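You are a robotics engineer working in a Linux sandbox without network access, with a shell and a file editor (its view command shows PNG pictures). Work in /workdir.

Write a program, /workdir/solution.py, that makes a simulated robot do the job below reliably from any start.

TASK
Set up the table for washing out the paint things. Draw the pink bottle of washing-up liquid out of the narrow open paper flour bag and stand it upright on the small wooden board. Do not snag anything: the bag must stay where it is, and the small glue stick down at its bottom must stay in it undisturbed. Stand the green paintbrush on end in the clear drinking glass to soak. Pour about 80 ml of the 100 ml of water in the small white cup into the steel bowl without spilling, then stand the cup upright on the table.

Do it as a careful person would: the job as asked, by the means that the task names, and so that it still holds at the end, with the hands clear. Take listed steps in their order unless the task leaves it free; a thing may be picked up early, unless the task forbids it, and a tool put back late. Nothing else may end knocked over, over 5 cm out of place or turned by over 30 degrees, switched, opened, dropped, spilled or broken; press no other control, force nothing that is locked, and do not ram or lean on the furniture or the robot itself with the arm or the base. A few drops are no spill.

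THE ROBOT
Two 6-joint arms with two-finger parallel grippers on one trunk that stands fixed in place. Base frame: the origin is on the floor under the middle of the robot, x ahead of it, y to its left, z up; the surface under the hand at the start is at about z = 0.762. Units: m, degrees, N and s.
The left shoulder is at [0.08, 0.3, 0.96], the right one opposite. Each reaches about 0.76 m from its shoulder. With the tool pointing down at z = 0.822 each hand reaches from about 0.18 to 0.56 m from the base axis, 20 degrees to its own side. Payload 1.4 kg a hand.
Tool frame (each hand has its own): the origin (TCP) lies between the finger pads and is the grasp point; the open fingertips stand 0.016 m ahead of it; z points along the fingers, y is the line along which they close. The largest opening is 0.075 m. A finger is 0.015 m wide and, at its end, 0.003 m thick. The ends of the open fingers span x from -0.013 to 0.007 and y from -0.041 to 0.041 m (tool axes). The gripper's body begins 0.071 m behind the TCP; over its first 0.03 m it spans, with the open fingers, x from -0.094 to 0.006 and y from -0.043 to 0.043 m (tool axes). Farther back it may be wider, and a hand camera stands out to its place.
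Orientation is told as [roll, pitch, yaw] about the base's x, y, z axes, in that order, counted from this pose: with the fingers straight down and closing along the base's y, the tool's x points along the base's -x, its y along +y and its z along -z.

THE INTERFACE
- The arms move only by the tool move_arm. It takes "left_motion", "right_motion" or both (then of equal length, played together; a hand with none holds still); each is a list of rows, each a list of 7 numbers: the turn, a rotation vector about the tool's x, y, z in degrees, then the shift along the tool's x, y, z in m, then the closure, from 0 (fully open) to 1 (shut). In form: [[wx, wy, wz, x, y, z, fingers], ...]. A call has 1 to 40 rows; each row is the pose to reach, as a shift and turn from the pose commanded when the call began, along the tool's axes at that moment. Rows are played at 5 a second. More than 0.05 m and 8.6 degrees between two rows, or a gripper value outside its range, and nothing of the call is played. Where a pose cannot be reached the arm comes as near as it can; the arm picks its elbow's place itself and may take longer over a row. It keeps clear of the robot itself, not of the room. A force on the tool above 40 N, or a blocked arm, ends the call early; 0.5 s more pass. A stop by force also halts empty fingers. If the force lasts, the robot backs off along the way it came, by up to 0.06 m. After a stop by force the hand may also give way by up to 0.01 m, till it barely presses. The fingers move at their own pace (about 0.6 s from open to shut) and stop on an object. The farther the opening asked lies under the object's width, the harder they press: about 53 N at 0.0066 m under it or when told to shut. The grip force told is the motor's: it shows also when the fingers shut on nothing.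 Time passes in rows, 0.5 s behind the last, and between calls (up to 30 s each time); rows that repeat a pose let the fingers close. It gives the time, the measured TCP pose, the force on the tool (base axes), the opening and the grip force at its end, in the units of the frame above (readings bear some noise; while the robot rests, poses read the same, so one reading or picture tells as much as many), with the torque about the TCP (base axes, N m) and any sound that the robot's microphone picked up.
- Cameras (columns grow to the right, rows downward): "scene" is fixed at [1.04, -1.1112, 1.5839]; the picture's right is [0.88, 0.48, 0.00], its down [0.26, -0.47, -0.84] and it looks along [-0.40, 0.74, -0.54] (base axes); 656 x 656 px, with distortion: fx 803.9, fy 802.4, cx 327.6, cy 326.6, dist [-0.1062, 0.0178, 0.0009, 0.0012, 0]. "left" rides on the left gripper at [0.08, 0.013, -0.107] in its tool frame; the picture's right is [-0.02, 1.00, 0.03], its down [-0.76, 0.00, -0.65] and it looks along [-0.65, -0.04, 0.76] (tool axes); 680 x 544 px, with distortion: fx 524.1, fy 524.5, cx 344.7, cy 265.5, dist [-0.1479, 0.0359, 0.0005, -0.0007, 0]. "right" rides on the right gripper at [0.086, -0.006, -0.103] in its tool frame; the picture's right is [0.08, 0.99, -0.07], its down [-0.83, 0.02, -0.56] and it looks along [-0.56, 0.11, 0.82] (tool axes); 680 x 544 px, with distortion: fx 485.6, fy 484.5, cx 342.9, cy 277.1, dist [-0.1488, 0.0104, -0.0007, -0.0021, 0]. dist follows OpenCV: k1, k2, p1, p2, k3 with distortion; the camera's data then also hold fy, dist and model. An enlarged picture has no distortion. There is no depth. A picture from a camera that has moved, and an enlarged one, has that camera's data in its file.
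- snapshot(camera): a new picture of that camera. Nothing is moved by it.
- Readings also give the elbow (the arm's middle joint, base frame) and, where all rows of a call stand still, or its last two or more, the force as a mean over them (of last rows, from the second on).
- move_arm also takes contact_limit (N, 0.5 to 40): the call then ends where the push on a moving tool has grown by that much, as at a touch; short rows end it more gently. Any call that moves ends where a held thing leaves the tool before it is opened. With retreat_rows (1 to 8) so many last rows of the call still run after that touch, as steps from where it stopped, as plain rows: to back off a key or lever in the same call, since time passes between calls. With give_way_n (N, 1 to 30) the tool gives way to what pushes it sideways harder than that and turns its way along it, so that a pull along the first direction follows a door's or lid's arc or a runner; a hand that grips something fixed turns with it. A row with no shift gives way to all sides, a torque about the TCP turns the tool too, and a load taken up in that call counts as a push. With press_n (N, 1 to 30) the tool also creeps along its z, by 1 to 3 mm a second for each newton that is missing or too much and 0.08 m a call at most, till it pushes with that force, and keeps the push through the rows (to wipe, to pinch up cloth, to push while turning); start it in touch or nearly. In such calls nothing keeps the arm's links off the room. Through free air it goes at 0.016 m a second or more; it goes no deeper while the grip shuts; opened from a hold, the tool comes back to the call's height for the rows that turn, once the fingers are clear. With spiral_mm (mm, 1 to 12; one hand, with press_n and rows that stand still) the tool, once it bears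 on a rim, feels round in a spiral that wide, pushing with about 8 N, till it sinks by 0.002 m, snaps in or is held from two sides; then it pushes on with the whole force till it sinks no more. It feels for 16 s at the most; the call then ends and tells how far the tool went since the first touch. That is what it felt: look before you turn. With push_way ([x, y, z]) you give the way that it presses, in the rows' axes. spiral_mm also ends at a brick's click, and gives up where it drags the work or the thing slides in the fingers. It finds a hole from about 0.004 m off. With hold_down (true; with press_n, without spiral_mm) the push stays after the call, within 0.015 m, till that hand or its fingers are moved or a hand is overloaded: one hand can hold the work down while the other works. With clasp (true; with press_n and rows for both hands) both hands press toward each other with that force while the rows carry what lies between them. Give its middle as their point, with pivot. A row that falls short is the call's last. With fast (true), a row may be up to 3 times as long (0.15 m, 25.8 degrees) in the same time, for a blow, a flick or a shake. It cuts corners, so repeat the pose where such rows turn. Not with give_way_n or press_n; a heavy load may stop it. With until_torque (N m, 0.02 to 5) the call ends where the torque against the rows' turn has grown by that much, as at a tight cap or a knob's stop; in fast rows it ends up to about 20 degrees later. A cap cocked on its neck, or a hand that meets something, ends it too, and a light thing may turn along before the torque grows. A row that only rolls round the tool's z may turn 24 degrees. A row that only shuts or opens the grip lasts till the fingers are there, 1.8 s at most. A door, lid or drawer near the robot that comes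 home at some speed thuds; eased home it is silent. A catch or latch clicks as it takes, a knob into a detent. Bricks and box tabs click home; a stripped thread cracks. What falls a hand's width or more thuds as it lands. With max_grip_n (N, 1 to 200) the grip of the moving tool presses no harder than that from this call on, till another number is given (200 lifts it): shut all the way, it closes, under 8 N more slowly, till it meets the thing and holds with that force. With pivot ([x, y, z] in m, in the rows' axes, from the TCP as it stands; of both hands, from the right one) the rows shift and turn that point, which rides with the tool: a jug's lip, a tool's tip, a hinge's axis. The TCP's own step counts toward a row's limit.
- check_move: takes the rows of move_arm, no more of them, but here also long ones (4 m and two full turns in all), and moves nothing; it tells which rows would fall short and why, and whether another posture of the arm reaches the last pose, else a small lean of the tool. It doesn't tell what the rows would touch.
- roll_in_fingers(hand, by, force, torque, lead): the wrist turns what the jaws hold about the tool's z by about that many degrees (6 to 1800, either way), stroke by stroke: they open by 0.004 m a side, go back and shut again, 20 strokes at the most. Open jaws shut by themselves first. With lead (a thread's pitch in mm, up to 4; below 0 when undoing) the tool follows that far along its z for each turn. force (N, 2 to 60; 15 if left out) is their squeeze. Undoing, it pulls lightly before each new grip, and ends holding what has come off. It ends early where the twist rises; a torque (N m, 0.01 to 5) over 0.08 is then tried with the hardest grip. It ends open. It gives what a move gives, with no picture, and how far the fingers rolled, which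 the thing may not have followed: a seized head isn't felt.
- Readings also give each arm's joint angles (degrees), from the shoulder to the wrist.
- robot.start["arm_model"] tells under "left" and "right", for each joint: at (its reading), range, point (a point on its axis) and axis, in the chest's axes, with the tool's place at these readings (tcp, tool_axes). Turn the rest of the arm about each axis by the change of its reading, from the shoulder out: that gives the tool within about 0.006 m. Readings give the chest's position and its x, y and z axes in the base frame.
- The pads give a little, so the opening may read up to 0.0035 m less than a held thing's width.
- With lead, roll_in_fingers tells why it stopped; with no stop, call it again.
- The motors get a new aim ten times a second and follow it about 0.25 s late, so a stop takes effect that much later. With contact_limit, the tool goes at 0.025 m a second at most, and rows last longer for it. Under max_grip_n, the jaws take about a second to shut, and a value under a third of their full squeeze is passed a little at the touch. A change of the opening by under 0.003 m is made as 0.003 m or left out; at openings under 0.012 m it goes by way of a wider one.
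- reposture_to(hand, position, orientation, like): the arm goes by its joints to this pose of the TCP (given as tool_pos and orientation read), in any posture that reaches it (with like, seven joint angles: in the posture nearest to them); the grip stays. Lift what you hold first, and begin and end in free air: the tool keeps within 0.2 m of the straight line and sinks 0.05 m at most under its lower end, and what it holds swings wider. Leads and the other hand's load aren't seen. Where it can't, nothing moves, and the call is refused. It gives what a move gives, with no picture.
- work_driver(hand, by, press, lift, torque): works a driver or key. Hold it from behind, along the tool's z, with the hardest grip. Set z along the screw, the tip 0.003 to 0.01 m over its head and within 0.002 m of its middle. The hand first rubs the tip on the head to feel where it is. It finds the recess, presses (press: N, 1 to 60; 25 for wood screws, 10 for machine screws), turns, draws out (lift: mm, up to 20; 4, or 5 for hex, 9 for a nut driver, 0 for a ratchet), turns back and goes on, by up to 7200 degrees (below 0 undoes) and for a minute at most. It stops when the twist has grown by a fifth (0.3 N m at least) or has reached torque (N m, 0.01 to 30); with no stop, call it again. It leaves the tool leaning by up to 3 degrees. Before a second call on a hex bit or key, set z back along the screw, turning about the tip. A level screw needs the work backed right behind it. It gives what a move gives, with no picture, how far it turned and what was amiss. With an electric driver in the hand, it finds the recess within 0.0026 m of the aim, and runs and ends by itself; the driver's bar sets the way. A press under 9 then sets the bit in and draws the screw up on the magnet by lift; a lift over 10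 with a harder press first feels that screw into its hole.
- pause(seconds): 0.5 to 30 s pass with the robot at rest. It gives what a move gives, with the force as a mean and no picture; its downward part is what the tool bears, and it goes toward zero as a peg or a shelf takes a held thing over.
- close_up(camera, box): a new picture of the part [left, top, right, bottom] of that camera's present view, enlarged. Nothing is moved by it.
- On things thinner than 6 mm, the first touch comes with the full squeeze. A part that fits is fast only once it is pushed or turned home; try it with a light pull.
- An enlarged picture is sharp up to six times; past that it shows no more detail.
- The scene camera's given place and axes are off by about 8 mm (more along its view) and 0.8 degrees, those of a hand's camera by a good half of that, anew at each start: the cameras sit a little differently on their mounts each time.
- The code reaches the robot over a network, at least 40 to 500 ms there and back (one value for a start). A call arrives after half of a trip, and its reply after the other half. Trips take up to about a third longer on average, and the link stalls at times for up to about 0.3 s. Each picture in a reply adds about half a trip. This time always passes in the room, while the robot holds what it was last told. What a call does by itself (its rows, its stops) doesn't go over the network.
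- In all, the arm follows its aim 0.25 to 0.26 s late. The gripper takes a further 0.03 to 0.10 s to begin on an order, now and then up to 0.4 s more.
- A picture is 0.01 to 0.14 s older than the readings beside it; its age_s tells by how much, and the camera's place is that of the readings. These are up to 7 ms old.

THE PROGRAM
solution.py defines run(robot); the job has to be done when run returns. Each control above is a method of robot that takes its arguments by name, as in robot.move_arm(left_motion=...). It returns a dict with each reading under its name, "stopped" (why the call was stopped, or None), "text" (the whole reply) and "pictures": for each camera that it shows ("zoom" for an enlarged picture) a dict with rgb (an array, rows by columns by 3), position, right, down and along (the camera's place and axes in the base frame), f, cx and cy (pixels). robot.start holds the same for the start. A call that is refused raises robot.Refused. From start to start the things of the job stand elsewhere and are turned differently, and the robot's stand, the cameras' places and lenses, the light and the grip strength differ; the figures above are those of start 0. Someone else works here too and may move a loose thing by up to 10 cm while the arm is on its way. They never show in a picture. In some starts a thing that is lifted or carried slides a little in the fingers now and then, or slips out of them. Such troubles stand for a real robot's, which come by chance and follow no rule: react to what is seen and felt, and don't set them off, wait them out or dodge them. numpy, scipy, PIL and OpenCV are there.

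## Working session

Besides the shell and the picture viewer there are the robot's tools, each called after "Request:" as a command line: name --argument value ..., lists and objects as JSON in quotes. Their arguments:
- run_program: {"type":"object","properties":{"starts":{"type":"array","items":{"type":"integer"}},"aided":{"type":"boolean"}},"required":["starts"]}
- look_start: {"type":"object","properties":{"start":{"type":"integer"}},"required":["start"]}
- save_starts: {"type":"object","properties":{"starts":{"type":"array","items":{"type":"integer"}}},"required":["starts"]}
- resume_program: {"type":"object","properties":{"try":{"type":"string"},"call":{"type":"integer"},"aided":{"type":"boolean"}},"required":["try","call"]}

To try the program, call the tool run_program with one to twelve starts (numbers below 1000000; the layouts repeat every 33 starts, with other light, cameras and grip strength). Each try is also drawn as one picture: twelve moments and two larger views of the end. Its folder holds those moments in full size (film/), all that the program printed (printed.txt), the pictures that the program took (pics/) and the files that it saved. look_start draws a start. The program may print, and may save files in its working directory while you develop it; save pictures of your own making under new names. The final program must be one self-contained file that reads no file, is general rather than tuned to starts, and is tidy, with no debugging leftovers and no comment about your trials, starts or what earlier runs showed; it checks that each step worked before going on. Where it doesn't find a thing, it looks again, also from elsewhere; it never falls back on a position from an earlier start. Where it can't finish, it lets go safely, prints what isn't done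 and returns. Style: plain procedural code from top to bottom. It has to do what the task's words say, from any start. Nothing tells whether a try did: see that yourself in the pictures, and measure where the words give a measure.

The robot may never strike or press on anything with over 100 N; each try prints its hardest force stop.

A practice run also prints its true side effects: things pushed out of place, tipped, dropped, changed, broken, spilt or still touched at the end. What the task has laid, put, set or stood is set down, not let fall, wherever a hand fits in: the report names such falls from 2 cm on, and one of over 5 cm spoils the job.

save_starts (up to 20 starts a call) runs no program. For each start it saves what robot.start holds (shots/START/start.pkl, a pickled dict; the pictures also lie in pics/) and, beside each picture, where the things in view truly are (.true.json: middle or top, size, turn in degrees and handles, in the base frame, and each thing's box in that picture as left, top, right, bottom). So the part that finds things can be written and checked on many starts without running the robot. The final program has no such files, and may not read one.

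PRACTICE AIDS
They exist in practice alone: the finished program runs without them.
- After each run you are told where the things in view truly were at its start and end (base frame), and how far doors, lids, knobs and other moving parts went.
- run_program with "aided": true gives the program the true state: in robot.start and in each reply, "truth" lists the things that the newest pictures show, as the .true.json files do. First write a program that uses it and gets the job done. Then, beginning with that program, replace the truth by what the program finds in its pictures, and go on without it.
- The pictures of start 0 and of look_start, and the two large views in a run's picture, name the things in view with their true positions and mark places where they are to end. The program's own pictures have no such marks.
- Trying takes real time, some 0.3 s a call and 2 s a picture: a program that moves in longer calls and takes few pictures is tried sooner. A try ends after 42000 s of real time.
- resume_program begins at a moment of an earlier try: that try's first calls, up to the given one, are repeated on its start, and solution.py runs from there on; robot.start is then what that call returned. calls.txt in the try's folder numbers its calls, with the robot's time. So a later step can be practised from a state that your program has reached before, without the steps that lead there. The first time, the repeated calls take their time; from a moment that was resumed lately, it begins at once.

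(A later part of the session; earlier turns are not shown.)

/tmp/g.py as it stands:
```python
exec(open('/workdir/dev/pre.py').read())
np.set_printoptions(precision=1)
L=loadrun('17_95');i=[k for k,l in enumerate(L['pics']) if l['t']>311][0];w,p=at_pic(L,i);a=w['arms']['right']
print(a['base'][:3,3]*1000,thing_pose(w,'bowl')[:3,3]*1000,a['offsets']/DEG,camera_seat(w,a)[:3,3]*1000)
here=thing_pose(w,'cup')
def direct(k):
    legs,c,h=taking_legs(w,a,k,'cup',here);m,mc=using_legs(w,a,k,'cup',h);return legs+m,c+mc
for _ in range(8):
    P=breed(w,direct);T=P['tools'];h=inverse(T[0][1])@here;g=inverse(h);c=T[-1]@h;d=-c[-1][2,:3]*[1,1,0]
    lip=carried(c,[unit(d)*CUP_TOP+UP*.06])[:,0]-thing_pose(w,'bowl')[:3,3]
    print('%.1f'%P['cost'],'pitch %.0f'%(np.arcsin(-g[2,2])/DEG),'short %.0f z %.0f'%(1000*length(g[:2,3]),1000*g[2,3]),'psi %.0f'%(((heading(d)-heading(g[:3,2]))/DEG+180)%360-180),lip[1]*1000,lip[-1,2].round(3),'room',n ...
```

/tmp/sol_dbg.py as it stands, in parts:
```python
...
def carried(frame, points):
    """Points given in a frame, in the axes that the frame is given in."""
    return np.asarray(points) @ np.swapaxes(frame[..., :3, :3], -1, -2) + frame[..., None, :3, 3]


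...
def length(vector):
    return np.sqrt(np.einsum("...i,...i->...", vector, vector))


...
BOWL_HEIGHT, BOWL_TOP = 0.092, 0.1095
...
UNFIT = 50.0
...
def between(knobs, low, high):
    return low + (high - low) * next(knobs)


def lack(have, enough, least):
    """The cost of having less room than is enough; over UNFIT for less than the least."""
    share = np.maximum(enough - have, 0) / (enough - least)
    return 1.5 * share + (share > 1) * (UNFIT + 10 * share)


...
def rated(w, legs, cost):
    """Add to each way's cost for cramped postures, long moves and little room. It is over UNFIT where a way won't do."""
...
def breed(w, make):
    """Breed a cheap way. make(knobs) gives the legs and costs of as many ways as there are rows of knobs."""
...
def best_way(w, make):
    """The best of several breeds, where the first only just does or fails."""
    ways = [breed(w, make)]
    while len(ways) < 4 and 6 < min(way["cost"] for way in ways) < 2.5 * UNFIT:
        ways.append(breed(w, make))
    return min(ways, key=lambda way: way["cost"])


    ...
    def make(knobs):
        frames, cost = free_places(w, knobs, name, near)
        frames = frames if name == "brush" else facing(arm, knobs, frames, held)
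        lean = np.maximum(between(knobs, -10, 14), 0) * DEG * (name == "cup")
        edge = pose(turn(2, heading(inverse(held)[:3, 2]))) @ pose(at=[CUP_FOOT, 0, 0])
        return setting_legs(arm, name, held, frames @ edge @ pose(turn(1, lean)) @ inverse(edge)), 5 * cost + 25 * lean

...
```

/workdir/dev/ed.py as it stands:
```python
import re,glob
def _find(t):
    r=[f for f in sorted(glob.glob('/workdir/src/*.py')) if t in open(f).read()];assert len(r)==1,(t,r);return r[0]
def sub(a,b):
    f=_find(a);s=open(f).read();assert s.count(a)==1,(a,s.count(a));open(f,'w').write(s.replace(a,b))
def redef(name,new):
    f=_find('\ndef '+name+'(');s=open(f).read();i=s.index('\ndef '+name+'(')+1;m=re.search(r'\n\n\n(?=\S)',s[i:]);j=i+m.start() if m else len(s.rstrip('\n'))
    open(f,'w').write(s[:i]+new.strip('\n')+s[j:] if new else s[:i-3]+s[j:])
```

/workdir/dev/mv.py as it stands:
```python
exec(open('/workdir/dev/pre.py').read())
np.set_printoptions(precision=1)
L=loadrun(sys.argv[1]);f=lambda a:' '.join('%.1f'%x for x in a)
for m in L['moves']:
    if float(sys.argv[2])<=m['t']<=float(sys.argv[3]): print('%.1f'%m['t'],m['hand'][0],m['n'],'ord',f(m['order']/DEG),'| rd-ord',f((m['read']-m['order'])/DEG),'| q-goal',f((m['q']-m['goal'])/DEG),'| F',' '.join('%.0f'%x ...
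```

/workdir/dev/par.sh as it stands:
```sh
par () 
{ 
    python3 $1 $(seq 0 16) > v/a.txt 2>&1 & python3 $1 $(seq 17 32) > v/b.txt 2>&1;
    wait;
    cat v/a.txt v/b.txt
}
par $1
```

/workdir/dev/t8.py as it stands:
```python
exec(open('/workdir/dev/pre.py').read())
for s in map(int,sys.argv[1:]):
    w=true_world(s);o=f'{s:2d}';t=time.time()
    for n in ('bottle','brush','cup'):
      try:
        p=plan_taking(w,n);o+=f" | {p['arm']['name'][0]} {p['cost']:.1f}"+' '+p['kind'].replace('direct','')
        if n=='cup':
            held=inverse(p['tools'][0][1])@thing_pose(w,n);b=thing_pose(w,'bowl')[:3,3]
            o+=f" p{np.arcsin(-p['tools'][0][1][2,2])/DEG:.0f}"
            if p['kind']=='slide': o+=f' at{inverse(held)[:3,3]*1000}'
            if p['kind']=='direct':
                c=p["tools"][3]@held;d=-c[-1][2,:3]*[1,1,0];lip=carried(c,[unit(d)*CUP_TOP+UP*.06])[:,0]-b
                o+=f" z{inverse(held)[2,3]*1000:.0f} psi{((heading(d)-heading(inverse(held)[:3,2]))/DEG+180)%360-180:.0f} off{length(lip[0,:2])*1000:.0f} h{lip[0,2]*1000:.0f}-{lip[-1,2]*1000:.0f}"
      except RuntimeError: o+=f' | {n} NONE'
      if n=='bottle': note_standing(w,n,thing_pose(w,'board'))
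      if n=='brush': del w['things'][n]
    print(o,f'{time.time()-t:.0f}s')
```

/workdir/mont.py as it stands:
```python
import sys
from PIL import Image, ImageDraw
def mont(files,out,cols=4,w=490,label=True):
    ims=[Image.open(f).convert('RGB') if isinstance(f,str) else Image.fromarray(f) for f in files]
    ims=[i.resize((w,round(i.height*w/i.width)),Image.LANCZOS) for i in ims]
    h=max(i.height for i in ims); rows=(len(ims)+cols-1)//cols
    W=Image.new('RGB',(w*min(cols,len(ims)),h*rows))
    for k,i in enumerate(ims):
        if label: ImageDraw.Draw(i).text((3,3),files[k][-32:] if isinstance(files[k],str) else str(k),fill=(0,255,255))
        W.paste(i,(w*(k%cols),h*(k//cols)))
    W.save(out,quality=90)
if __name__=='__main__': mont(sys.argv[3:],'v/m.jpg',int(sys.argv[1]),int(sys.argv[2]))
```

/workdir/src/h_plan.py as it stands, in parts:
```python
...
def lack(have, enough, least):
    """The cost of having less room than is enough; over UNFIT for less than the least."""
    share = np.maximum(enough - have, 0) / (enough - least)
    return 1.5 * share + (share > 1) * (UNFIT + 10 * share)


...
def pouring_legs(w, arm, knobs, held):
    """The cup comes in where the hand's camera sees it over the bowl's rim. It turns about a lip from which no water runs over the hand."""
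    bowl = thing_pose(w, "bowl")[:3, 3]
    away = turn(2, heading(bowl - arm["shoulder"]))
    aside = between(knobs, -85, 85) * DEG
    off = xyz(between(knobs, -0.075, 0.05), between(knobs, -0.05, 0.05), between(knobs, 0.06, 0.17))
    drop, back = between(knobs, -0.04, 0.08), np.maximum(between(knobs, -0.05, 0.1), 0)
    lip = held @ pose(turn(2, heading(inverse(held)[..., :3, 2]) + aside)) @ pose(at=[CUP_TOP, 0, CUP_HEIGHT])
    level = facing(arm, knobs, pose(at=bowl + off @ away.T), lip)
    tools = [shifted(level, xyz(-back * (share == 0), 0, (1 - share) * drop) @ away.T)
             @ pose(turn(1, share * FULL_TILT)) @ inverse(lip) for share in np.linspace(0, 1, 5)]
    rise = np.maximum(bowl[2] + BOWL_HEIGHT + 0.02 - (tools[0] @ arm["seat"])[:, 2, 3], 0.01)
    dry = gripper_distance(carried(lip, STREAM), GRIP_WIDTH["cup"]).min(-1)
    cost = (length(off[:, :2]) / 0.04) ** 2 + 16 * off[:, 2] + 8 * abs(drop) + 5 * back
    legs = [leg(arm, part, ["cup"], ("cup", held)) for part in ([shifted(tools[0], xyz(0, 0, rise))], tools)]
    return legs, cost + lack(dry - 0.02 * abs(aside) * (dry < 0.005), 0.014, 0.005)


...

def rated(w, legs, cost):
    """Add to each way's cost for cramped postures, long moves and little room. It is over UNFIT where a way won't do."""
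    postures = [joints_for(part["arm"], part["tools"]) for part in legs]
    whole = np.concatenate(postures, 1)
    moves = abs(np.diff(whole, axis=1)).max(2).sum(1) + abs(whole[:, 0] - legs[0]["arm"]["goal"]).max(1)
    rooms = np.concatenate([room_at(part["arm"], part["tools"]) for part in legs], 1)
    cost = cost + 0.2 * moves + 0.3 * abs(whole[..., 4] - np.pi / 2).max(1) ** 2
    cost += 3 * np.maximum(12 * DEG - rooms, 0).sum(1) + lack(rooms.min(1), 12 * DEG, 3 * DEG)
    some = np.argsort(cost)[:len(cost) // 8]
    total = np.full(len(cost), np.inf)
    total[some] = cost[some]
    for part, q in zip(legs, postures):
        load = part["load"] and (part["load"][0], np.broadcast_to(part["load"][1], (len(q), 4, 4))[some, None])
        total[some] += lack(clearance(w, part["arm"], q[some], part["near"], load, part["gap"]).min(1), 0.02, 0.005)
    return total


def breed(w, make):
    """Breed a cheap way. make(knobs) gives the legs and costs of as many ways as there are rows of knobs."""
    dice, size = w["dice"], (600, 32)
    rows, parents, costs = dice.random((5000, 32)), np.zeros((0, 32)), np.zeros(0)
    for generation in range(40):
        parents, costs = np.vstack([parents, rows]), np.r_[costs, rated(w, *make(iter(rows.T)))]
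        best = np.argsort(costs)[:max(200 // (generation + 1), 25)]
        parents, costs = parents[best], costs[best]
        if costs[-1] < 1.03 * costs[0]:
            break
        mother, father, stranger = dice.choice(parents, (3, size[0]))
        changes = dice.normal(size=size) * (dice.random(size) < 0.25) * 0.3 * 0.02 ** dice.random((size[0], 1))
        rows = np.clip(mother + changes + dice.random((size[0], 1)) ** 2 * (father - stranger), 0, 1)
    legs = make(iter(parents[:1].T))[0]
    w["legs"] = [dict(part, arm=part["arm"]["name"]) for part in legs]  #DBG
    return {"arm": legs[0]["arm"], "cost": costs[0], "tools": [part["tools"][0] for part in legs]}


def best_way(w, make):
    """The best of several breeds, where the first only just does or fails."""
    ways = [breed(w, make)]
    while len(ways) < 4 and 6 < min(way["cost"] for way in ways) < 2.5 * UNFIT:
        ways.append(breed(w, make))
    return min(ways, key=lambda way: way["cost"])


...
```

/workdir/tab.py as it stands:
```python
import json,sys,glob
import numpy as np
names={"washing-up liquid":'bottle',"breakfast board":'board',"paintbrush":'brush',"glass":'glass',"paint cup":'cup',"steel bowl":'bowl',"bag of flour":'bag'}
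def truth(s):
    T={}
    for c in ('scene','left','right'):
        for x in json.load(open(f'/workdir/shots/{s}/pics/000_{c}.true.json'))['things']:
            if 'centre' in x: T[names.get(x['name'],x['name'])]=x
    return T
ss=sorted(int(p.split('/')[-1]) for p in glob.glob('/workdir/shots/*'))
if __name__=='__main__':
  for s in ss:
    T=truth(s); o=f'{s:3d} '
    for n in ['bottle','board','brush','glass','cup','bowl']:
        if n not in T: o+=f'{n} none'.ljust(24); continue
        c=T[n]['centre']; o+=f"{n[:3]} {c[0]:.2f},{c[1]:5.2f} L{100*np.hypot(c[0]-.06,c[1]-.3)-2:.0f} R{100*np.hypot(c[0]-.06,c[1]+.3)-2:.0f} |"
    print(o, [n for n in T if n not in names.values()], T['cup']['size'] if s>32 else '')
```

```bash
cd /workdir && python3 - <<'E'
exec(open('dev/ed.py').read())
sub('''    """The cost of having less room than is enough; over UNFIT for less than the least."""
    share = np.maximum(enough - have, 0) / (enough - least)
    return 1.5 * share + (share > 1) * (UNFIT + 10 * share)''','''    """The cost of having less room than is enough; it soon passes UNFIT for less than the least."""
    share = np.maximum(enough - have, 0) / (enough - least)
    return 1.5 * share + 5 * UNFIT * np.maximum(share - 1, 0)''')
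sub('def rated(w, legs, cost):','def rated(w, legs, cost, to_beat):')
sub('''    some = np.argsort(cost)[:len(cost) // 8]
''','''    some = np.argsort(np.maximum(cost, to_beat), kind="stable")[:len(cost) // 6]
''')
sub('rated(w, *make(iter(rows.T)))]','rated(w, *make(iter(rows.T)), costs.max(initial=0))]')
E
time python3 /tmp/g.py
```

```text
[  47.5 -297.6  962.8] [ 833.1 -309.2  768.4] [ 0.4  0.2 -0.1 -4.5  1.   2.3] [  92.6  -10.9 -112.8]
17.5 pitch 28 short 11 z 48 psi 72 [-73.   40.3 140.9] 0.101 room [47.4 55.3 62.1  6.4  9.3  6.6  5.9  6.6  7.5] clr [62.7  8.7 52.7 13.7  6.3  5.8  5.2  5.9  9.3]
15.3 pitch 27 short 11 z 49 psi 74 [-74.2   0.7 153.6] 0.121 room [41.8 49.7 57.3 59.8 60.9 10.4  8.3  7.8  8.5] clr [61.6  6.3 52.1 37.  31.7  9.8 10.1  9.5 14.1]
117.8 pitch 31 short 10 z 40 psi 74 [-74.4  47.5 101.7] 0.108 room [37.5 42.  42.  52.1 55.8  6.6  5.5  5.5  6.9] clr [66.9 10.9 53.  12.9 10.3 -1.  -1.   5.2 12.5]
94.4 pitch 33 short 10 z 32 psi -79 [-74.4  43.3  90.3] 0.093 room [49.1 60.2 64.4 42.2 46.9  4.4  4.3  5.2  6.8] clr [68.3  5.7 51.9 17.2 14.3  0.4  1.5  0.6  0.8]
46.0 pitch 32 short 11 z 37 psi 79 [-74.7  24.7 146.1] 0.115 room [13.7 30.4 30.4  3.3  6.7  3.2  2.7  4.4  7. ] clr [65.8  3.9 51.5 14.3  5.3  5.3  7.9  8.8 13.9]
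15.4 pitch 25 short 11 z 56 psi -70 [-75.4 -32.2 148.2] 0.098 room [40.  46.5 54.2 14.  16.3 13.1 11.2 10.2  9.1] clr [59.1  7.  52.2 22.6 13.1  7.7  5.4  6.2  5.7]
93.7 pitch 30 short 11 z 44 psi -72 [-74.9   5.8 106.2] 0.095 room [37.1 41.8 41.8 50.2 53.4  8.   7.2  7.3  8.1] clr [67.  14.4 53.  12.3 14.2  0.4  0.6  0.3  0.8]
89.1 pitch 33 short 11 z 37 psi -77 [-74.4  39.4  84.2] 0.085 room [31.8 34.1 34.1 50.4 54.8  8.7  7.5  6.8  6.8] clr [69.7 14.3 53.  28.7 27.4  0.6  0.6  0.8  1.6]
real	0m30.628s
user	0m26.827s
sys	0m0.531s
```

```bash
cd /workdir && python3 - <<'E'
exec(open('dev/ed.py').read())
sub('between(knobs, -0.075, 0.05), between(knobs, -0.05, 0.05)','between(knobs, -0.085, 0.05), between(knobs, -0.05, 0.05)')
sub('''    cost = (length(off[:, :2]) / 0.04) ** 2 + 16 * off[:, 2] + 8 * abs(drop) + 5 * back
''','''    farthest = length((carried(level, [[0, 0, 0], [0.025, 0, 0]]) - bowl)[..., :2]).max(1)
    cost = (farthest / 0.04) ** 2 + lack(BOWL_TOP - farthest, 0.035, 0.024) + 16 * off[:, 2] + 8 * abs(drop) + 5 * back
''')
redef('best_way','''def best_way(w, make):
    """The best of several breeds, where the first only just does or only just fails."""
    ways = [breed(w, make)]
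    for good_enough in (6, 8, 12, 20, 25, 30):
        if good_enough < min(way["cost"] for way in ways) < 4 * UNFIT:
            ways.append(breed(w, make))
    return min(ways, key=lambda way: way["cost"])''')
E
python3 /tmp/g.py; time bash dev/par.sh dev/t8.py
```

```text
[  47.5 -297.6  962.8] [ 833.1 -309.2  768.4] [ 0.4  0.2 -0.1 -4.5  1.   2.3] [  92.6  -10.9 -112.8]
16.3 pitch 31 short 11 z 40 psi -75 [-83.6  12.4 158.4] 0.135 room [51.9 56.4 56.4 45.4 46.6  8.1  8.2 10.5 14.1] clr [67.2 11.6 53.  25.8 17.1 11.8 13.6 16.6 24.5]
15.9 pitch 27 short 11 z 53 psi -69 [-84.8   6.5 157.9] 0.124 room [46.8 52.1 52.1 54.7 55.8 15.5 12.8 11.5 11.5] clr [63.7 14.7 53.  36.  29.1 12.7  8.9  9.2 14. ]
16.4 pitch 32 short 11 z 38 psi 78 [-84.3  -7.7 151.1] 0.141 room [49.5 54.  54.  61.5 62.5  8.3  9.4 12.5 16.6] clr [69.3 14.3 53.  49.4 47.4  7.9  9.9 19.6 32.8]
15.0 pitch 26 short 11 z 56 psi 69 [-79.4  -8.  151.9] 0.124 room [40.9 47.9 55.6 57.7 58.8 12.  11.7 13.1 15.3] clr [61.4 13.7 53.  36.1 31.6  6.   9.1  8.6 14. ]
101.4 pitch 34 short 10 z 37 psi 76 [-84.7  -9.8  98.1] 0.1 room [53.6 57.7 57.7 54.2 57.9 13.1 12.8 13.4 14.8] clr [74.6 18.  53.  30.6 27.5 -0.2 -0.2  0.1 -0.1]
16.0 pitch 32 short 11 z 38 psi -77 [-84.9   9.1 156.3] 0.134 room [48.1 52.8 52.8 51.7 52.9 10.6 10.6 12.4 15.5] clr [67.4  9.7 52.9 31.6 25.4 11.4 10.8 15.4 24. ]
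14.7 pitch 26 short 11 z 56 psi 70 [-83.   -6.3 168.4] 0.139 room [44.9 50.4 50.4 33.1 34.7 13.8 11.2 10.6 11.8] clr [61.9 14.3 53.  35.4 25.4 21.7 21.  24.6 29.6]
16.2 pitch 27 short 10 z 53 psi 70 [-79.4   2.2 152.4] 0.117 room [48.3 55.5 60.2 59.3 60.4  9.4  9.  10.3 12.3] clr [63.2 14.2 53.  41.7 37.   7.4  6.   8.6  8.8]
 0 | l 2.0  | r 6.9  | r 7.9  p35 z36 psi68 off66 h173-135 19s
 1 | r 2.0  | r 1.8  | r 2.9  p35 z36 psi-47 off3 h129-77 5s
 2 | l 2.1  | r 1.9  | r 3.5  p39 z37 psi-48 off8 h133-106 10s
 3 | r 2.0  | r 1.7  | r 3.8  p42 z37 psi-33 off16 h124-122 5s
 4 | l 2.0  | r 2.2  | r 3.1  p41 z38 psi-33 off5 h116-96 6s
 5 | l 2.0  | r 3.3  | r 13.5 slide p20 at[33.74  8.34 61.56] 17s
 6 | l 2.1  | r 2.3  | r 3.0  p36 z38 psi-40 off3 h140-76 10s
 7 | l 2.1  | r 1.6  | r 4.1  p32 z38 psi-55 off20 h130-119 8s
 8 | r 2.1  | r 1.7  | r 3.2  p38 z38 psi42 off7 h145-89 7s
 9 | l 2.0  | r 2.3  | r 10.9  p23 z56 psi52 off49 h179-124 21s
10 | r 2.1  | r 2.3  | r 3.3  p36 z36 psi46 off10 h145-105 8s
11 | l 2.2  | l 1.7  | r 4.3  p32 z40 psi-43 off15 h105-85 51s
12 | r 2.0  | r 7.1 relay | r 3.2  p44 z38 psi6 off8 h151-89 19s
13 | l 2.2  | l 3.5  | r 6.9  p26 z56 psi55 off20 h150-129 10s
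14 | l 2.2  | l 2.3  | r 3.4  p42 z37 psi38 off1 h124-86 10s
15 | r 2.0  | r 1.6  | r 3.4  p37 z38 psi-45 off8 h118-101 9s
16 | l 2.0  | r 2.9  | r 3.0  p35 z38 psi46 off8 h118-83 13s
17 | l 2.1  | r 3.5  | r 15.6 slide p25 at[-31.82  23.12  60.67] 29s
18 | l 6.2  | l 2.6  | r 3.9  p35 z41 psi-29 off7 h128-128 9s
19 | r 2.0  | r 2.2  | r 3.4  p37 z37 psi47 off2 h116-96 9s
20 | l 2.1  | r 1.7  | r 4.2  p35 z31 psi52 off32 h159-107 7s
21 | l 2.1  | r 2.1  | r 4.1  p36 z39 psi56 off18 h123-121 7s
22 | l 2.0  | r 1.6  | r 3.4  p34 z38 psi49 off9 h121-79 8s
23 | r 2.0  | r 2.4  | r 3.0  p34 z38 psi43 off8 h129-88 8s
24 | r 2.0  | r 1.7  | r 3.1  p35 z38 psi-45 off6 h115-87 7s
25 | l 2.0  | r 2.1  | r 3.7  p40 z38 psi-40 off11 h116-83 20s
26 | l 2.2  | r 2.2  | r 3.6  p34 z38 psi-41 off11 h127-100 9s
27 | l 2.2  | r 3.4  | r 4.3  p28 z47 psi-40 off6 h107-89 12s
28 | r 2.2  | r 1.5  | r 4.1  p35 z38 psi-54 off17 h138-111 8s
29 | l 2.1  | r 6.9 relay | r 11.9  p25 z56 psi-70 off89 h174-158 42s
30 | l 2.2  | l 1.6  | r 3.3  p36 z34 psi46 off10 h155-90 12s
31 | l 2.0  | l 3.6  | r 7.1  p25 z56 psi-54 off69 h177-135 16s
32 | l 2.0  | r 1.7  | r 4.1  p35 z39 psi-52 off20 h141-124 7s
real	3m53.025s
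user	6m30.404s
sys	0m3.909s
```

```bash
cd /workdir && python3 tab.py | cut -c1-150 | head -33; ./lg 17_60
```

```text
  0 bot 0.63, 0.03 L61 R63 |boa 0.72, 0.24 L65 R83 |bru 0.44,-0.11 L54 R41 |gla 0.42,-0.30 L68 R34 |cup 0.65,-0.13 L71 R60 |bow 0.79,-0.27 L91 R71 | [
  1 bot 0.65,-0.48 L96 R60 |boa 0.64,-0.22 L76 R57 |bru 0.41,-0.37 L74 R33 |gla 0.14,-0.77 L105 R46 |cup 0.58,-0.71 L111 R64 |bow 0.35,-0.83 L114 R58 
  2 bot 0.53, 0.14 L47 R62 |boa 0.58, 0.30 L50 R77 |bru 0.45, 0.01 L47 R48 |gla 0.67, 0.03 L65 R67 |cup 0.40,-0.37 L73 R33 |bow 0.65,-0.17 L73 R58 | [
  3 bot 0.60,-0.43 L89 R53 |boa 0.62,-0.21 L74 R55 |bru 0.41,-0.38 L74 R34 |gla 0.55,-0.57 L97 R53 |cup 0.13,-0.60 L89 R29 |bow 0.31,-0.79 L109 R53 | 
  4 bot 0.62, 0.04 L60 R64 |boa 0.67, 0.30 L59 R84 |bru 0.41,-0.15 L55 R36 |gla 0.58,-0.11 L64 R54 |cup 0.40,-0.51 L86 R38 |bow 0.51,-0.33 L75 R43 | [
  5 bot 0.69, 0.08 L65 R72 |boa 0.77, 0.28 L69 R90 |bru 0.54,-0.09 L60 R50 |gla 0.50,-0.23 L67 R43 |cup 0.81,-0.18 L87 R75 |bow 0.69,-0.39 L91 R61 | [
  6 bot 0.55, 0.15 L49 R64 |boa 0.58, 0.33 L50 R79 |bru 0.34, 0.04 L37 R42 |gla 0.36,-0.33 L68 R28 |cup 0.69,-0.03 L69 R66 |bow 0.66,-0.27 L81 R58 | [
  7 bot 0.60, 0.16 L54 R69 |boa 0.59, 0.37 L51 R83 |bru 0.42,-0.07 L50 R41 |glass none              cup 0.51,-0.28 L71 R43 |bow 0.72,-0.24 L84 R64 | [
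  8 bot 0.59,-0.01 L59 R58 |boa 0.51, 0.26 L43 R70 |bru 0.46,-0.12 L56 R42 |gla 0.62,-0.15 L70 R56 |cup 0.41,-0.34 L71 R34 |bow 0.64,-0.43 L91 R57 | [
  9 bot 0.62, 0.28 L54 R78 |boa 0.61, 0.41 L55 R88 |bru 0.49, 0.11 L45 R58 |gla 0.40,-0.26 L63 R32 |cup 0.65, 0.15 L59 R73 |bow 0.75,-0.10 L78 R69 | [
 10 bot 0.62, 0.07 L58 R65 |boa 0.46, 0.28 L38 R68 |bru 0.45, 0.05 L44 R50 |gla 0.67,-0.10 L71 R62 |cup 0.43,-0.30 L69 R36 |bow 0.65,-0.33 L84 R57 | [
 11 bot 0.61, 0.22 L53 R74 |boa 0.49, 0.35 L41 R76 |bru 0.44, 0.14 L39 R56 |gla 0.60, 0.06 L57 R63 |cup 0.34,-0.28 L62 R26 |bow 0.70,-0.20 L79 R62 | [
 12 bot 0.50,-0.28 L71 R42 |boa 0.51, 0.00 L52 R53 |bru 0.27,-0.30 L61 R19 |gla 0.10,-0.64 L92 R32 |cup 0.51,-0.47 L87 R46 |bow 0.28,-0.52 L83 R29 | [
 13 bot 0.58, 0.17 L51 R68 |boa 0.45, 0.29 L37 R69 |bru 0.46, 0.04 L46 R50 |gla 0.76, 0.17 L69 R83 |cup 0.79,-0.33 L94 R71 |bow 0.70,-0.08 L72 R66 | [
 14 bot 0.51, 0.06 L49 R56 |boa 0.46, 0.29 L38 R69 |bru 0.39,-0.04 L46 R40 |gla 0.52,-0.09 L59 R49 |cup 0.34,-0.27 L61 R26 |bow 0.59,-0.34 L81 R51 | [
 15 bot 0.58,-0.01 L58 R57 |boa 0.54, 0.20 L47 R67 |bru 0.40,-0.05 L47 R40 |gla 0.65,-0.20 L75 R57 |cup 0.42,-0.35 L72 R34 |bow 0.66,-0.42 L92 R59 | [
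 16 bot 0.64, 0.14 L58 R71 |boa 0.60, 0.41 L53 R87 |bru 0.56,-0.04 L59 R54 |gla 0.48,-0.25 L68 R40 |cup 0.68,-0.09 L71 R63 |bow 0.69,-0.31 L85 R61 | [
 17 bot 0.65, 0.10 L60 R69 |boa 0.66, 0.34 L58 R85 |bru 0.44,-0.08 L51 R42 |gla 0.47,-0.41 L80 R41 |cup 0.76,-0.01 L75 R74 |bow 0.75,-0.24 L86 R68 | [
 18 bot 0.77, 0.04 L73 R76 |boa 0.79, 0.27 L71 R90 |bru 0.60, 0.13 L55 R67 |gla 0.39,-0.06 L47 R39 |cup 0.70,-0.18 L78 R63 |bow 0.48,-0.27 L68 R40 | [
 19 bot 0.59,-0.02 L60 R58 |boa 0.43, 0.20 L36 R60 |bru 0.52,-0.17 L64 R46 |gla 0.69,-0.10 L73 R65 |cup 0.36,-0.38 L72 R29 |bow 0.63,-0.45 L92 R57 | [
 20 bot 0.64, 0.05 L61 R66 |boa 0.70, 0.23 L62 R81 |bru 0.43,-0.12 L54 R39 |gla 0.61,-0.08 L65 R57 |cup 0.40,-0.45 L80 R35 |bow 0.72,-0.37 L92 R64 | [
 21 bot 0.68, 0.03 L65 R68 |boa 0.74, 0.32 L66 R90 |bru 0.51,-0.12 L60 R47 |gla 0.44,-0.31 L70 R36 |cup 0.70,-0.18 L78 R63 |bow 0.72,-0.38 L93 R65 | [
 22 bot 0.59, 0.16 L53 R68 |boa 0.60, 0.37 L52 R84 |bru 0.38,-0.09 L49 R36 |gla 0.57,-0.01 L58 R56 |cup 0.44,-0.27 L66 R36 |bow 0.70,-0.25 L83 R62 | [
 23 bot 0.61,-0.01 L61 R60 |boa 0.60, 0.13 L55 R67 |bru 0.50,-0.21 L65 R42 |gla 0.41,-0.42 L78 R35 |cup 0.66,-0.18 L75 R59 |bow 0.67,-0.41 L91 R60 | [
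 24 bot 0.55,-0.04 L58 R54 |boa 0.39, 0.16 L33 R55 |bru 0.35,-0.06 L44 R36 |gla 0.57,-0.21 L70 R50 |cup 0.38,-0.49 L83 R35 |bow 0.63,-0.41 L89 R56 | [
 25 bot 0.60, 0.10 L56 R66 |boa 0.71, 0.28 L63 R84 |bru 0.41, 0.03 L43 R46 |gla 0.71, 0.01 L69 R71 |cup 0.33,-0.39 L72 R26 |bow 0.64,-0.33 L84 R56 | [
 26 bot 0.69, 0.09 L64 R72 |boa 0.57, 0.30 L49 R77 |bru 0.44, 0.06 L43 R50 |gla 0.73,-0.07 L75 R69 |cup 0.38,-0.35 L71 R30 |bow 0.68,-0.30 L84 R60 | [
 27 bot 0.55, 0.10 L51 R61 |boa 0.41, 0.26 L33 R63 |bru 0.44, 0.03 L44 R48 |gla 0.35,-0.25 L60 R27 |cup 0.69, 0.03 L66 R69 |bow 0.65,-0.31 L83 R57 | [
 28 bot 0.57, 0.02 L56 R58 |boa 0.42, 0.26 L34 R64 |bru 0.45,-0.25 L65 R37 |gla 0.71,-0.11 L75 R66 |cup 0.41,-0.47 L83 R37 |bow 0.72,-0.35 L91 R64 | [
 29 bot 0.64, 0.02 L62 R64 |boa 0.63, 0.20 L56 R73 |bru 0.45,-0.13 L56 R41 |gla 0.75,-0.06 L75 R71 |cup 0.57,-0.43 L87 R50 |bow 0.83,-0.32 L97 R75 | [
 30 bot 0.55, 0.28 L47 R74 |boa 0.41, 0.42 L35 R78 |bru 0.35, 0.08 L35 R46 |gla 0.68, 0.14 L62 R74 |cup 0.42,-0.18 L58 R36 |bow 0.62,-0.12 L68 R57 | [
 31 bot 0.61, 0.22 L53 R74 |boa 0.69, 0.39 L61 R91 |bru 0.48, 0.24 L40 R66 |gla 0.51,-0.23 L67 R43 |cup 0.69, 0.07 L65 R71 |bow 0.73,-0.19 L81 R66 | [
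 32 bot 0.59, 0.01 L58 R59 |boa 0.68, 0.27 L60 R82 |bru 0.36,-0.16 L53 R31 |gla 0.72,-0.07 L74 R68 |cup 0.35,-0.53 L85 R35 |bow 0.70,-0.43 L95 R63 | [
 42 things bag [13 4 0] bowl [16 4 0] board [15 0 0] bottle [13 1 0] cup [16 3 0] brush [16 0 0] glass [17 2 0]
 42 == bottle_onto_board
 52 plan bottle left 2.19 direct [ 21.9 19.5 118.2 -31.4 90.2 0.4]
 76 at grip off [ 1. 1.8 1.5 -0.1 -0.3 0.2] gap 74.9 #32 err [13.2 0.7 0.4] tilt 0 0 bag [0.551, 0.083, 0.853] 0
 85 extra weight 0.12
 89 draw off [-0.4 0. 0.9 -0.1 -0.4 0. ] gap 30.0 #33 err [12.7 2.4 -1.1] tilt 1 0 bag [0.551, 0.083, 0.853] 0
 92 draw off [-0.7 0.6 -0.8 -0.1 -0.2 0. ] gap 30.0 #34 err [13.1 3.1 -0.2] tilt 0 0 bag [0.551, 0.083, 0.853] 0
 94 draw off [-0.8 0.6 0.8 -0.1 -0.3 -0.1] gap 30.0 #35 err [13.4 3.1 -0. ] tilt 0 0 bag [0.551, 0.083, 0.853] 0
 97 draw off [ 2.6 0.6 -4.9 0.1 0.1 -0.2] gap 30.0 #36 err [13.3 3.3 -0.1] tilt 0 0 bag [0.551, 0.083, 0.853] 0
101 draw off [-1.4 0.8 -0.3 0.1 -0. 0. ] gap 30.0 #37 err [13.8 4.6 -0.9] tilt 0 0 bag [0.551, 0.083, 0.853] 0
101 grip change [0. 0. 0.] off [-1.4 0.8 -0.3 0.1 -0. 0. ] gap 30.0 #39 err [13.8 4.6 -0.9] tilt 0 0 bag [0.551, 0.083, 0.853] 0
110 grip change [-2.9 7.5 0.4] off [ 1. -0.3 -1.6 0.1 0.3 -0.1] gap 30.0 #45 err [20.3 -0.1 0.5] tilt 0 1 bag [0.551, 0.083, 0.853] 0
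110 AGAIN True board [-0.2 -0.1 0.2]
114 grip change [0. 0. 0.] off [-0.6 -0.4 -2.2 0. 0.6 -0.2] gap 30.0 #50 err [18.8 0.5 -0.7] tilt 0 1 bag [0.551, 0.083, 0.853] 0
124 down off [ 1.7 -0.9 2.8 -0.2 -1.2 0.1] gap 30.0 #51 err [20.9 0.9 0.6] tilt 2 1 bag [0.551, 0.083, 0.853] 0
131 == brush_into_glass
131 plan brush right 3.30 direct [ 50.5 67.3 49.7 54.8 97.5 -68.7]
169 at grip off [-1.4 1. 8.7 0.2 -0.2 -0. ] gap 40.1 #65 err [16.1 0.8 -1.6] tilt 0 0
177 lifted off [-1.5 1.7 -0.7 -0. -0.4 0. ] gap 10.8 #66 err [16.8 2.6 -1.1] tilt 12 0
177 grip change [ 0.1 2. -1.3] off [-1.5 1.7 -0.7 -0. -0.4 0. ] gap 10.8 #69 err [16.8 2.8 -4.4] tilt 12 1
186 grip change [-0.1 1.6 -1.7] off [-1. -0.4 0.6 0.2 -0.3 0.2] gap 11.0 #74 err [20.6 6.8 4.9] tilt 89 92
200 leaning off [ 2.4 0.1 3.7 -0.2 -1. 0.8] gap 10.8 #75 err [22.4 7.4 1.5] tilt 73 77
218 == pour_water
222 level picture 81
222 water step 0.23 43.75 ml 99.15
226 plan cup right 6.17 direct [24.9 80.7 37.1 -3.2 81.6 -3.3]
252 not confirmed: cup {'right': 'unclear', 'scene': 'hidden', 'left': 'hidden'}
252 MOVED cup 0.24 [-17.8 -11.4 0.9]
264 not confirmed: cup {'scene': 'hidden', 'left': 'hidden', 'right': 'unclear'}
268 plan cup right 5.85 direct [24.6 80. 37.8 -2.3 80.2 -4.1]
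291 not confirmed: cup {'right': 'unclear', 'scene': 'hidden', 'left': 'hidden'}
309 at grip off [ 10.8 -11.6 7.3 0.4 -1.4 -1.3] gap 74.4 #106 err [ 5.2 -2.3 -1.1] tilt 0 0
317 TROUBLE pour_water the fingers missed the cup
328 == pour_water
328 not confirmed: cup {'scene': 'gone', 'left': 'hidden', 'right': 'gone'}
333 level picture 111
333 water step 0.22 43.75 ml 99.15
340 plan cup right 5.05 slide [ 21.3 78. 39.2 1.7 65.4 -12.2]
369 not confirmed: cup {'right': 'unclear', 'scene': 'hidden', 'left': 'hidden'}
389 at wall off [ 0.5 -2.9 -3. -0.4 0.4 -0.4] gap 74.9 #124 err [12.6 0.9 -1.1] tilt 0 0
408 slid off [-3.4 2. 1.7 -0.2 0.2 0.6] gap 6.0 #125 err [12.5 3.2 -1.2] tilt 0 0
422 plan cup right 2.59 direct [ 25. 52.4 89.3 -15.3 96.2 4.9]
451 at grip off [-1.5 -0.2 -1.5 -0.1 0.2 -0.2] gap 74.9 #135 err [15.9 -1.7 -3.2] tilt 0 0
458 extra weight -0.07
464 lifted off [-0.7 -0.6 -0.4 -0. -0. 0.2] gap 66.2 #136 err [14.7 0.2 -3.1] tilt 0 0
464 grip change [0.5 1.1 0.8] off [-0.7 -0.6 -0.4 -0. -0. 0.2] gap 66.2 #138 err [15.2 0.2 -4.2] tilt 0 1
476 grip change [-0.1 0. -0.2] off [ 1.2 -1.2 1.8 -0. -0.4 -0.2] gap 66.2 #142 err [11.3 1.2 -0.7] tilt 1 1
479 pour psi -49 lip [-0.8 -4.7 98.1] 74.94 grip [ 2.3 -3. 39.7] pitch 35
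483 grip change [-11.5 7.6 -1.8] off [ 0.8 -0.3 -0.4 -0.2 0.1 0.1] gap 66.2 #145 err [20.9 -5.9 3. ] tilt 18 17
491 grip change [11.2 -8.2 1. ] off [ 1.5 0.4 0.5 -0.4 -0.4 0.2] gap 66.2 #148 err [5.8 2.4 3.1] tilt 41 40
499 not confirmed: bowl {'right': 'hidden', 'scene': 'hidden', 'left': 'hidden'}
499 grip change [0. 0.1 0. ] off [ 1.4 0.8 -0.4 -0.6 -0.2 0.2] gap 66.0 #150 err [1.4 4.7 6.2] tilt 59 59
503 grip change [-0.4 -0.2 -0.1] off [ 0.3 -0.1 -1.4 -0.6 -0. -0.1] gap 66.0 #153 err [0.8 3.6 8.3] tilt 67 66
509 poured 66.6 off [ 0.2 0.5 5.2 0.1 -0.2 0. ] gap 66.0 #154 err [0.6 4.7 8.9] tilt 67 67
521 grip change [0.6 0.2 1.5] off [-2.7 -0.7 -8.1 -0.2 0.8 -0. ] gap 66.0 #156 err [ 9.8 2. -0.4] tilt 1 2
537 down off [ 2. 0.6 6.6 0. -0.5 -0.1] gap 66.0 #159 err [4.9 2.4 2.1] tilt 1 0
548 level picture 161
548 water step 0.01 19.00 ml 34.07
551 end; pictures 162 moves 200 cpu 91.18
```

```bash
cd /workdir && ./lg 17_60 218 330 all; python3 dev/mv.py 17_60 226 318; cat pv.py; ./lg 17_60 1 43 all
```

```text
218 == pour_water
218 . 80 scene cup 0.88 misfit 2 
222 level picture 81
222 water step 0.23 43.75 ml 99.15
222 . 82 scene bowl 0.86 misfit 0 
222 . 82 scene cup 0.86 misfit 1 
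222 . 82 scene bottle 0.69 misfit 1 
222 . 82 scene glass 0.67 misfit 8 
222 . 82 scene brush 0.85 misfit 2 
222 . 83 scene bowl 0.83 misfit 0 
222 . 84 scene cup 0.88 misfit 2 
226 plan cup right 6.17 direct [24.9 80.7 37.1 -3.2 81.6 -3.3]
239 . 85 right bowl 0.85 misfit 7 
239 . 85 right cup 0.86 misfit 2 
242 . 86 right cup 0.87 misfit 2 
246 . 87 right cup 0.82 misfit 15 
252 . 88 right cup 0.82 misfit 24 REFUSED
252 not confirmed: cup {'right': 'unclear', 'scene': 'hidden', 'left': 'hidden'}
252 . 90 right cup poor 0.42
252 . 91 right cup 0.55 misfit 0 
252 MOVED cup 0.24 [-17.8 -11.4 0.9]
258 . 92 scene bowl 0.85 misfit 1 
258 . 92 scene board 0.70 misfit 9 
258 . 92 scene bottle 0.69 misfit 0 
258 . 92 scene glass 0.68 misfit 5 
258 . 93 scene bowl 0.80 misfit 5 
264 . 94 right cup 0.87 misfit 27 REFUSED
264 not confirmed: cup {'scene': 'hidden', 'left': 'hidden', 'right': 'unclear'}
264 . 96 scene cup 0.88 misfit 0 
268 plan cup right 5.85 direct [24.6 80. 37.8 -2.3 80.2 -4.1]
277 . 97 right bowl 0.86 misfit 7 
281 . 98 right cup 0.86 misfit 1 
285 . 99 right cup 0.78 misfit 6 
291 . 100 right cup 0.82 misfit 22 REFUSED
291 not confirmed: cup {'right': 'unclear', 'scene': 'hidden', 'left': 'hidden'}
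291 . 102 right cup 0.82 misfit 7 
297 . 103 right cup 0.75 misfit 4 
302 . 104 right cup 0.72 misfit 4 
308 . 105 right cup 0.71 misfit 3 
309 at grip off [ 10.8 -11.6 7.3 0.4 -1.4 -1.3] gap 74.4 #106 err [ 5.2 -2.3 -1.1] tilt 0 0
317 TROUBLE pour_water the fingers missed the cup
328 == pour_water
328 . 107 scene cup poor 0.07
328 . 108 right cup poor 0.14
328 not confirmed: cup {'scene': 'gone', 'left': 'hidden', 'right': 'gone'}
328 . 110 scene cup 0.86 misfit 0 
226.5 r 10 ord -0.7 -25.4 100.2 66.6 87.7 0.2 | rd-ord 0.6 0.0 0.1 -0.8 0.6 0.2 | q-goal 0.4 -0.4 0.5 -0.4 0.3 0.5 | F 3 1 4 w0.0
239.0 r 11 ord -2.3 16.2 92.3 43.0 86.8 -10.1 | rd-ord 0.2 -0.6 0.4 0.4 0.0 0.0 | q-goal 0.0 0.1 -0.1 0.0 -0.2 -0.3 | F -3 0 -1 w0.0
242.0 r 8 ord 16.8 25.7 81.1 46.3 77.9 2.1 | rd-ord -0.2 -0.7 0.2 0.2 0.6 -0.7 | q-goal -0.0 -0.0 -0.2 0.5 0.3 -0.4 | F -4 -2 -1 w0.0
246.5 r 16 ord 23.2 55.7 77.0 -12.5 77.7 -4.0 | rd-ord -0.3 -1.4 0.2 -0.2 0.7 -0.0 | q-goal -0.1 -0.5 -0.2 -0.7 0.4 0.3 | F -7 -3 2 w0.0
249.0 r 7 ord 24.1 66.1 62.2 -7.6 79.1 -3.4 | rd-ord -0.8 -1.1 0.3 -0.4 0.5 0.5 | q-goal -0.6 -0.1 -0.1 -0.0 0.8 0.8 | F -6 -4 2 w0.0
250.1 r 2 ord 24.7 66.1 63.1 -7.6 78.6 -4.0 | rd-ord -1.4 -1.1 -0.4 -0.9 1.0 0.4 | q-goal -0.6 -0.1 0.1 -0.5 0.8 0.1 | F 2 -2 2 w0.0
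251.2 r 2 ord 24.7 66.2 63.1 -7.1 77.9 -4.1 | rd-ord -1.4 -1.2 -0.4 -1.4 1.6 0.5 | q-goal -0.6 -0.1 0.1 -0.5 0.7 0.1 | F -1 -4 2 w0.0
252.3 r 2 ord 24.7 66.3 63.1 -6.7 77.9 -4.2 | rd-ord -1.4 -1.3 -0.4 -1.8 1.6 0.5 | q-goal -0.6 -0.1 0.1 -0.5 0.7 0.0 | F 1 -4 3 w0.0
256.6 r 7 ord 22.9 53.7 78.3 -13.1 77.3 -4.5 | rd-ord -0.4 1.0 -0.5 0.7 0.3 0.2 | q-goal -0.6 0.1 -0.0 0.2 -0.6 -0.3 | F 5 1 -0 w0.0
257.7 r 2 ord 22.9 53.7 78.3 -13.1 77.3 -4.5 | rd-ord -0.4 1.0 -0.5 0.7 0.3 0.2 | q-goal -0.6 0.1 -0.0 0.2 -0.6 -0.3 | F 6 3 -1 w0.0
263.8 r 19 ord 20.5 -18.8 106.2 63.7 81.5 16.8 | rd-ord 0.2 0.7 -0.7 -0.3 0.6 -0.5 | q-goal 0.0 0.3 -0.2 0.3 0.1 -0.4 | F 2 1 1 w0.0
267.6 r 7 ord -0.8 -25.6 99.5 66.3 88.1 -0.5 | rd-ord -0.2 0.2 0.4 -0.5 -0.4 -0.1 | q-goal -0.4 -0.2 -0.1 -0.1 -0.1 -0.4 | F -1 1 -4 w0.0
276.8 r 11 ord -10.4 22.8 84.3 46.3 73.7 7.2 | rd-ord 0.2 -0.3 -0.2 1.2 0.4 -0.6 | q-goal 0.0 0.4 -0.6 0.8 0.1 -0.3 | F -4 2 -2 w0.0
280.8 r 13 ord 21.0 16.2 88.8 45.3 85.9 -21.3 | rd-ord -0.4 0.5 0.3 -0.0 -0.3 0.1 | q-goal -0.2 -0.2 0.8 -0.4 -0.0 -0.2 | F 2 0 -1 w0.0
284.8 r 14 ord 22.9 55.4 76.4 -11.1 76.4 -4.7 | rd-ord -0.3 -0.7 0.2 0.8 0.1 -0.2 | q-goal -0.1 0.2 -0.3 0.3 -0.1 0.0 | F -5 -2 1 w0.0
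287.3 r 7 ord 23.8 66.3 60.9 -5.9 77.8 -4.2 | rd-ord -0.8 -0.8 -0.1 -0.4 0.1 0.6 | q-goal -0.6 0.2 -0.6 -0.1 0.4 0.8 | F -3 -3 1 w0.0
288.4 r 2 ord 24.4 64.3 61.8 -5.9 77.2 -4.7 | rd-ord -1.3 1.1 -0.9 -0.4 0.9 0.7 | q-goal -0.5 0.1 -0.5 -0.1 0.6 0.4 | F 8 1 -1 w0.0
289.5 r 2 ord 24.4 64.3 62.3 -5.9 76.6 -5.1 | rd-ord -1.3 0.8 -0.8 -0.6 1.8 0.9 | q-goal -0.5 -0.2 0.1 -0.3 0.9 0.2 | F -0 -2 -2 w0.0
290.6 r 2 ord 24.4 66.1 61.5 -5.6 76.5 -5.4 | rd-ord -1.3 -0.9 0.0 -0.9 1.9 1.1 | q-goal -0.5 -0.1 0.1 -0.3 0.9 0.1 | F 0 -3 2 w0.0
293.7 r 4 ord 25.1 70.4 55.2 -3.7 78.0 -4.6 | rd-ord -1.6 -1.5 0.5 -1.5 0.9 0.6 | q-goal -0.8 -0.7 0.6 -0.8 0.7 0.1 | F -8 -8 4 w0.0
294.8 r 2 ord 25.1 71.1 54.7 -3.0 77.2 -5.1 | rd-ord -1.5 -1.7 0.0 -1.5 1.5 0.6 | q-goal -0.7 -0.2 -0.4 -0.1 0.5 -0.4 | F -2 -5 3 w0.0
295.9 r 2 ord 25.1 71.2 55.9 -3.0 77.2 -4.6 | rd-ord -1.6 -1.7 -1.1 -1.8 1.5 0.1 | q-goal -0.8 -0.1 -0.3 -0.4 0.5 -0.4 | F 1 -3 4 w0.0
297.1 r 2 ord 25.1 71.2 56.3 -3.0 77.2 -4.2 | rd-ord -1.6 -1.7 -1.1 -2.6 1.5 0.1 | q-goal -0.8 -0.1 0.1 -1.2 0.5 0.0 | F -4 -5 3 w0.0
299.2 r 4 ord 25.5 74.2 49.7 -0.7 78.1 -4.0 | rd-ord -1.7 -2.1 0.3 -2.2 0.8 0.3 | q-goal -0.9 -0.4 0.3 -0.9 0.4 0.2 | F -7 -7 4 w0.0
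300.3 r 2 ord 25.5 74.7 49.4 -0.7 77.5 -4.5 | rd-ord -1.6 -1.9 -0.7 -1.6 1.2 0.1 | q-goal -0.8 0.3 -1.0 -0.3 0.2 -0.5 | F -7 -6 5 w0.0
301.4 r 2 ord 25.5 71.8 50.9 -0.7 77.5 -4.2 | rd-ord -1.7 0.1 -0.2 -3.2 1.7 0.1 | q-goal -0.9 -0.6 1.0 -1.9 0.7 -0.2 | F 5 -0 0 w0.0
302.5 r 2 ord 25.5 74.4 50.3 -0.7 77.5 -4.1 | rd-ord -1.6 -2.3 -0.1 -2.5 1.7 0.1 | q-goal -0.8 -0.4 0.5 -1.2 0.7 -0.1 | F -8 -8 6 w0.0
304.5 r 3 ord 26.1 77.0 45.7 1.3 78.6 -3.9 | rd-ord -1.9 -2.0 -1.0 -2.0 0.8 -0.0 | q-goal -1.1 -0.1 -0.5 -0.7 0.4 -0.2 | F -11 -9 6 w0.0
305.6 r 2 ord 26.1 77.1 45.4 1.3 78.0 -3.7 | rd-ord -1.9 -2.0 -1.0 -1.9 1.4 -0.2 | q-goal -1.1 -0.0 -0.8 -0.6 0.4 -0.2 | F -7 -7 5 w0.0
306.7 r 2 ord 26.1 77.1 46.1 1.3 78.0 -3.5 | rd-ord -2.0 -1.9 -0.9 -3.5 1.2 -0.4 | q-goal -1.2 0.1 0.0 -2.2 0.2 -0.2 | F -0 -3 4 w0.0
307.9 r 2 ord 26.1 75.0 46.1 1.3 78.0 -3.3 | rd-ord -1.9 0.0 -0.8 -3.7 1.3 -0.6 | q-goal -1.1 -0.1 0.1 -2.4 0.3 -0.2 | F 7 -2 1 w0.0
309.4 r 2 ord 26.2 77.3 45.0 1.7 78.2 -3.2 | rd-ord -1.9 -1.8 -1.3 -2.1 1.2 -0.6 | q-goal -1.1 0.1 -0.7 -0.8 0.2 -0.2 | F -6 -7 4 w0.0
315.6 r 2 ord 26.2 77.3 45.0 1.7 78.2 -3.2 | rd-ord -0.5 -1.1 -1.6 -1.5 0.3 -0.2 | q-goal 0.3 0.8 -1.0 -0.2 -0.7 0.2 | F -5 -4 4 w0.0
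316.7 r 2 ord 26.2 77.3 45.0 1.7 78.2 -3.2 | rd-ord -0.5 -1.1 -1.6 -1.5 0.3 -0.2 | q-goal 0.3 0.8 -1.0 -0.2 -0.7 0.2 | F -4 -4 5 w0.0
318.0 r 2 ord 26.2 77.3 45.0 1.7 78.2 -3.2 | rd-ord -0.5 -1.1 -1.6 -1.3 0.3 -0.2 | q-goal 0.3 0.8 -1.0 -0.0 -0.7 0.2 | F -4 -3 4 w0.0
import sys,pickle,cv2,glob,numpy as np
from mont import mont
# pv.py COLS W run:idx,idx  (prefix f = fit overlays of that picture)
ims=[]
for a in sys.argv[3:]:
    r,ix=a.split(':');r=r.split('_');L=pickle.load(open(f'/workdir/runs/{int(r[0]):03d}_start{r[1]}/log.pkl','rb'))
    for i in ix.split(','):
        new=[f['im'] for f in L['fits'] if f['i']==int(i[1:])] if i[0]=='f' else [L['pics'][int(i)]['pic']['rgb']]
        for e in new:
            im=cv2.imdecode(e,1);im=np.ascontiguousarray(im if i[0]=='f' else im[...,::-1]);im=cv2.resize(im,None,fx=int(sys.argv[2])/im.shape[1],fy=int(sys.argv[2])/im.shape[1],interpolation=cv2.INTER_AREA)
            cv2.putText(im,r[1]+':'+i,(3,14),0,.45,(255,255,0));ims.append(im)
mont(ims,'/workdir/v/m.jpg',int(sys.argv[1]),int(sys.argv[2]),False)
 9 . 1 scene bag 0.72 misfit 1 
 9 . 2 scene bowl 0.85 misfit 1 
 9 . 3 scene board 0.82 misfit 1 
 9 . 4 scene bottle 0.76 misfit 0 
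 9 . 5 scene cup 0.88 misfit 0 
 9 . 6 scene brush 0.85 misfit 0 
 9 . 7 scene glass 0.77 misfit 1 
 21 . 8 left board 0.84 misfit 1 
 21 . 8 left bottle 0.76 misfit 1 
 25 . 9 left bottle 0.69 misfit 1 
 27 . 10 right bowl 0.83 misfit 19 REFUSED
 27 . 10 right cup 0.86 misfit 13 
 30 . 11 right board 0.81 misfit 17 REFUSED
 30 . 11 right cup 0.86 misfit 12 
 30 . 11 right bottle 0.77 misfit 3 
 33 . 12 left bottle 0.66 misfit 0 
 33 . 13 left bag 0.62 misfit 12 
 37 . 14 right bowl 0.84 misfit 3 
 39 . 15 left bottle 0.61 misfit 1 
 39 . 15 left brush 0.82 misfit 0 
 42 . 16 right bowl 0.83 misfit 6 
 42 . 16 right cup 0.86 misfit 6 
 42 . 16 right glass 0.75 misfit 6 
 42 . 16 right brush 0.74 misfit 2 
 42 things bag [13 4 0] bowl [16 4 0] board [15 0 0] bottle [13 1 0] cup [16 3 0] brush [16 0 0] glass [17 2 0]
 42 == bottle_onto_board
 42 . 17 scene board 0.84 misfit 0 
 42 . 18 scene bottle 0.76 misfit 1 
 42 . 19 scene bowl 0.87 misfit 2 
 42 . 19 scene board 0.83 misfit 19 REFUSED
 42 . 19 scene cup 0.85 misfit 4 
 42 . 19 scene bottle 0.67 misfit 4 
 42 . 19 scene glass 0.69 misfit 8 
 42 . 19 scene brush 0.82 misfit 2 
 42 . 20 scene bag 0.71 misfit 1 
 42 . 21 scene board 0.84 misfit 0 
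 42 . 22 scene board 0.84 misfit 0 
 42 . 23 scene bag 0.72 misfit 1 
 42 . 24 scene bottle 0.77 misfit 1 
```

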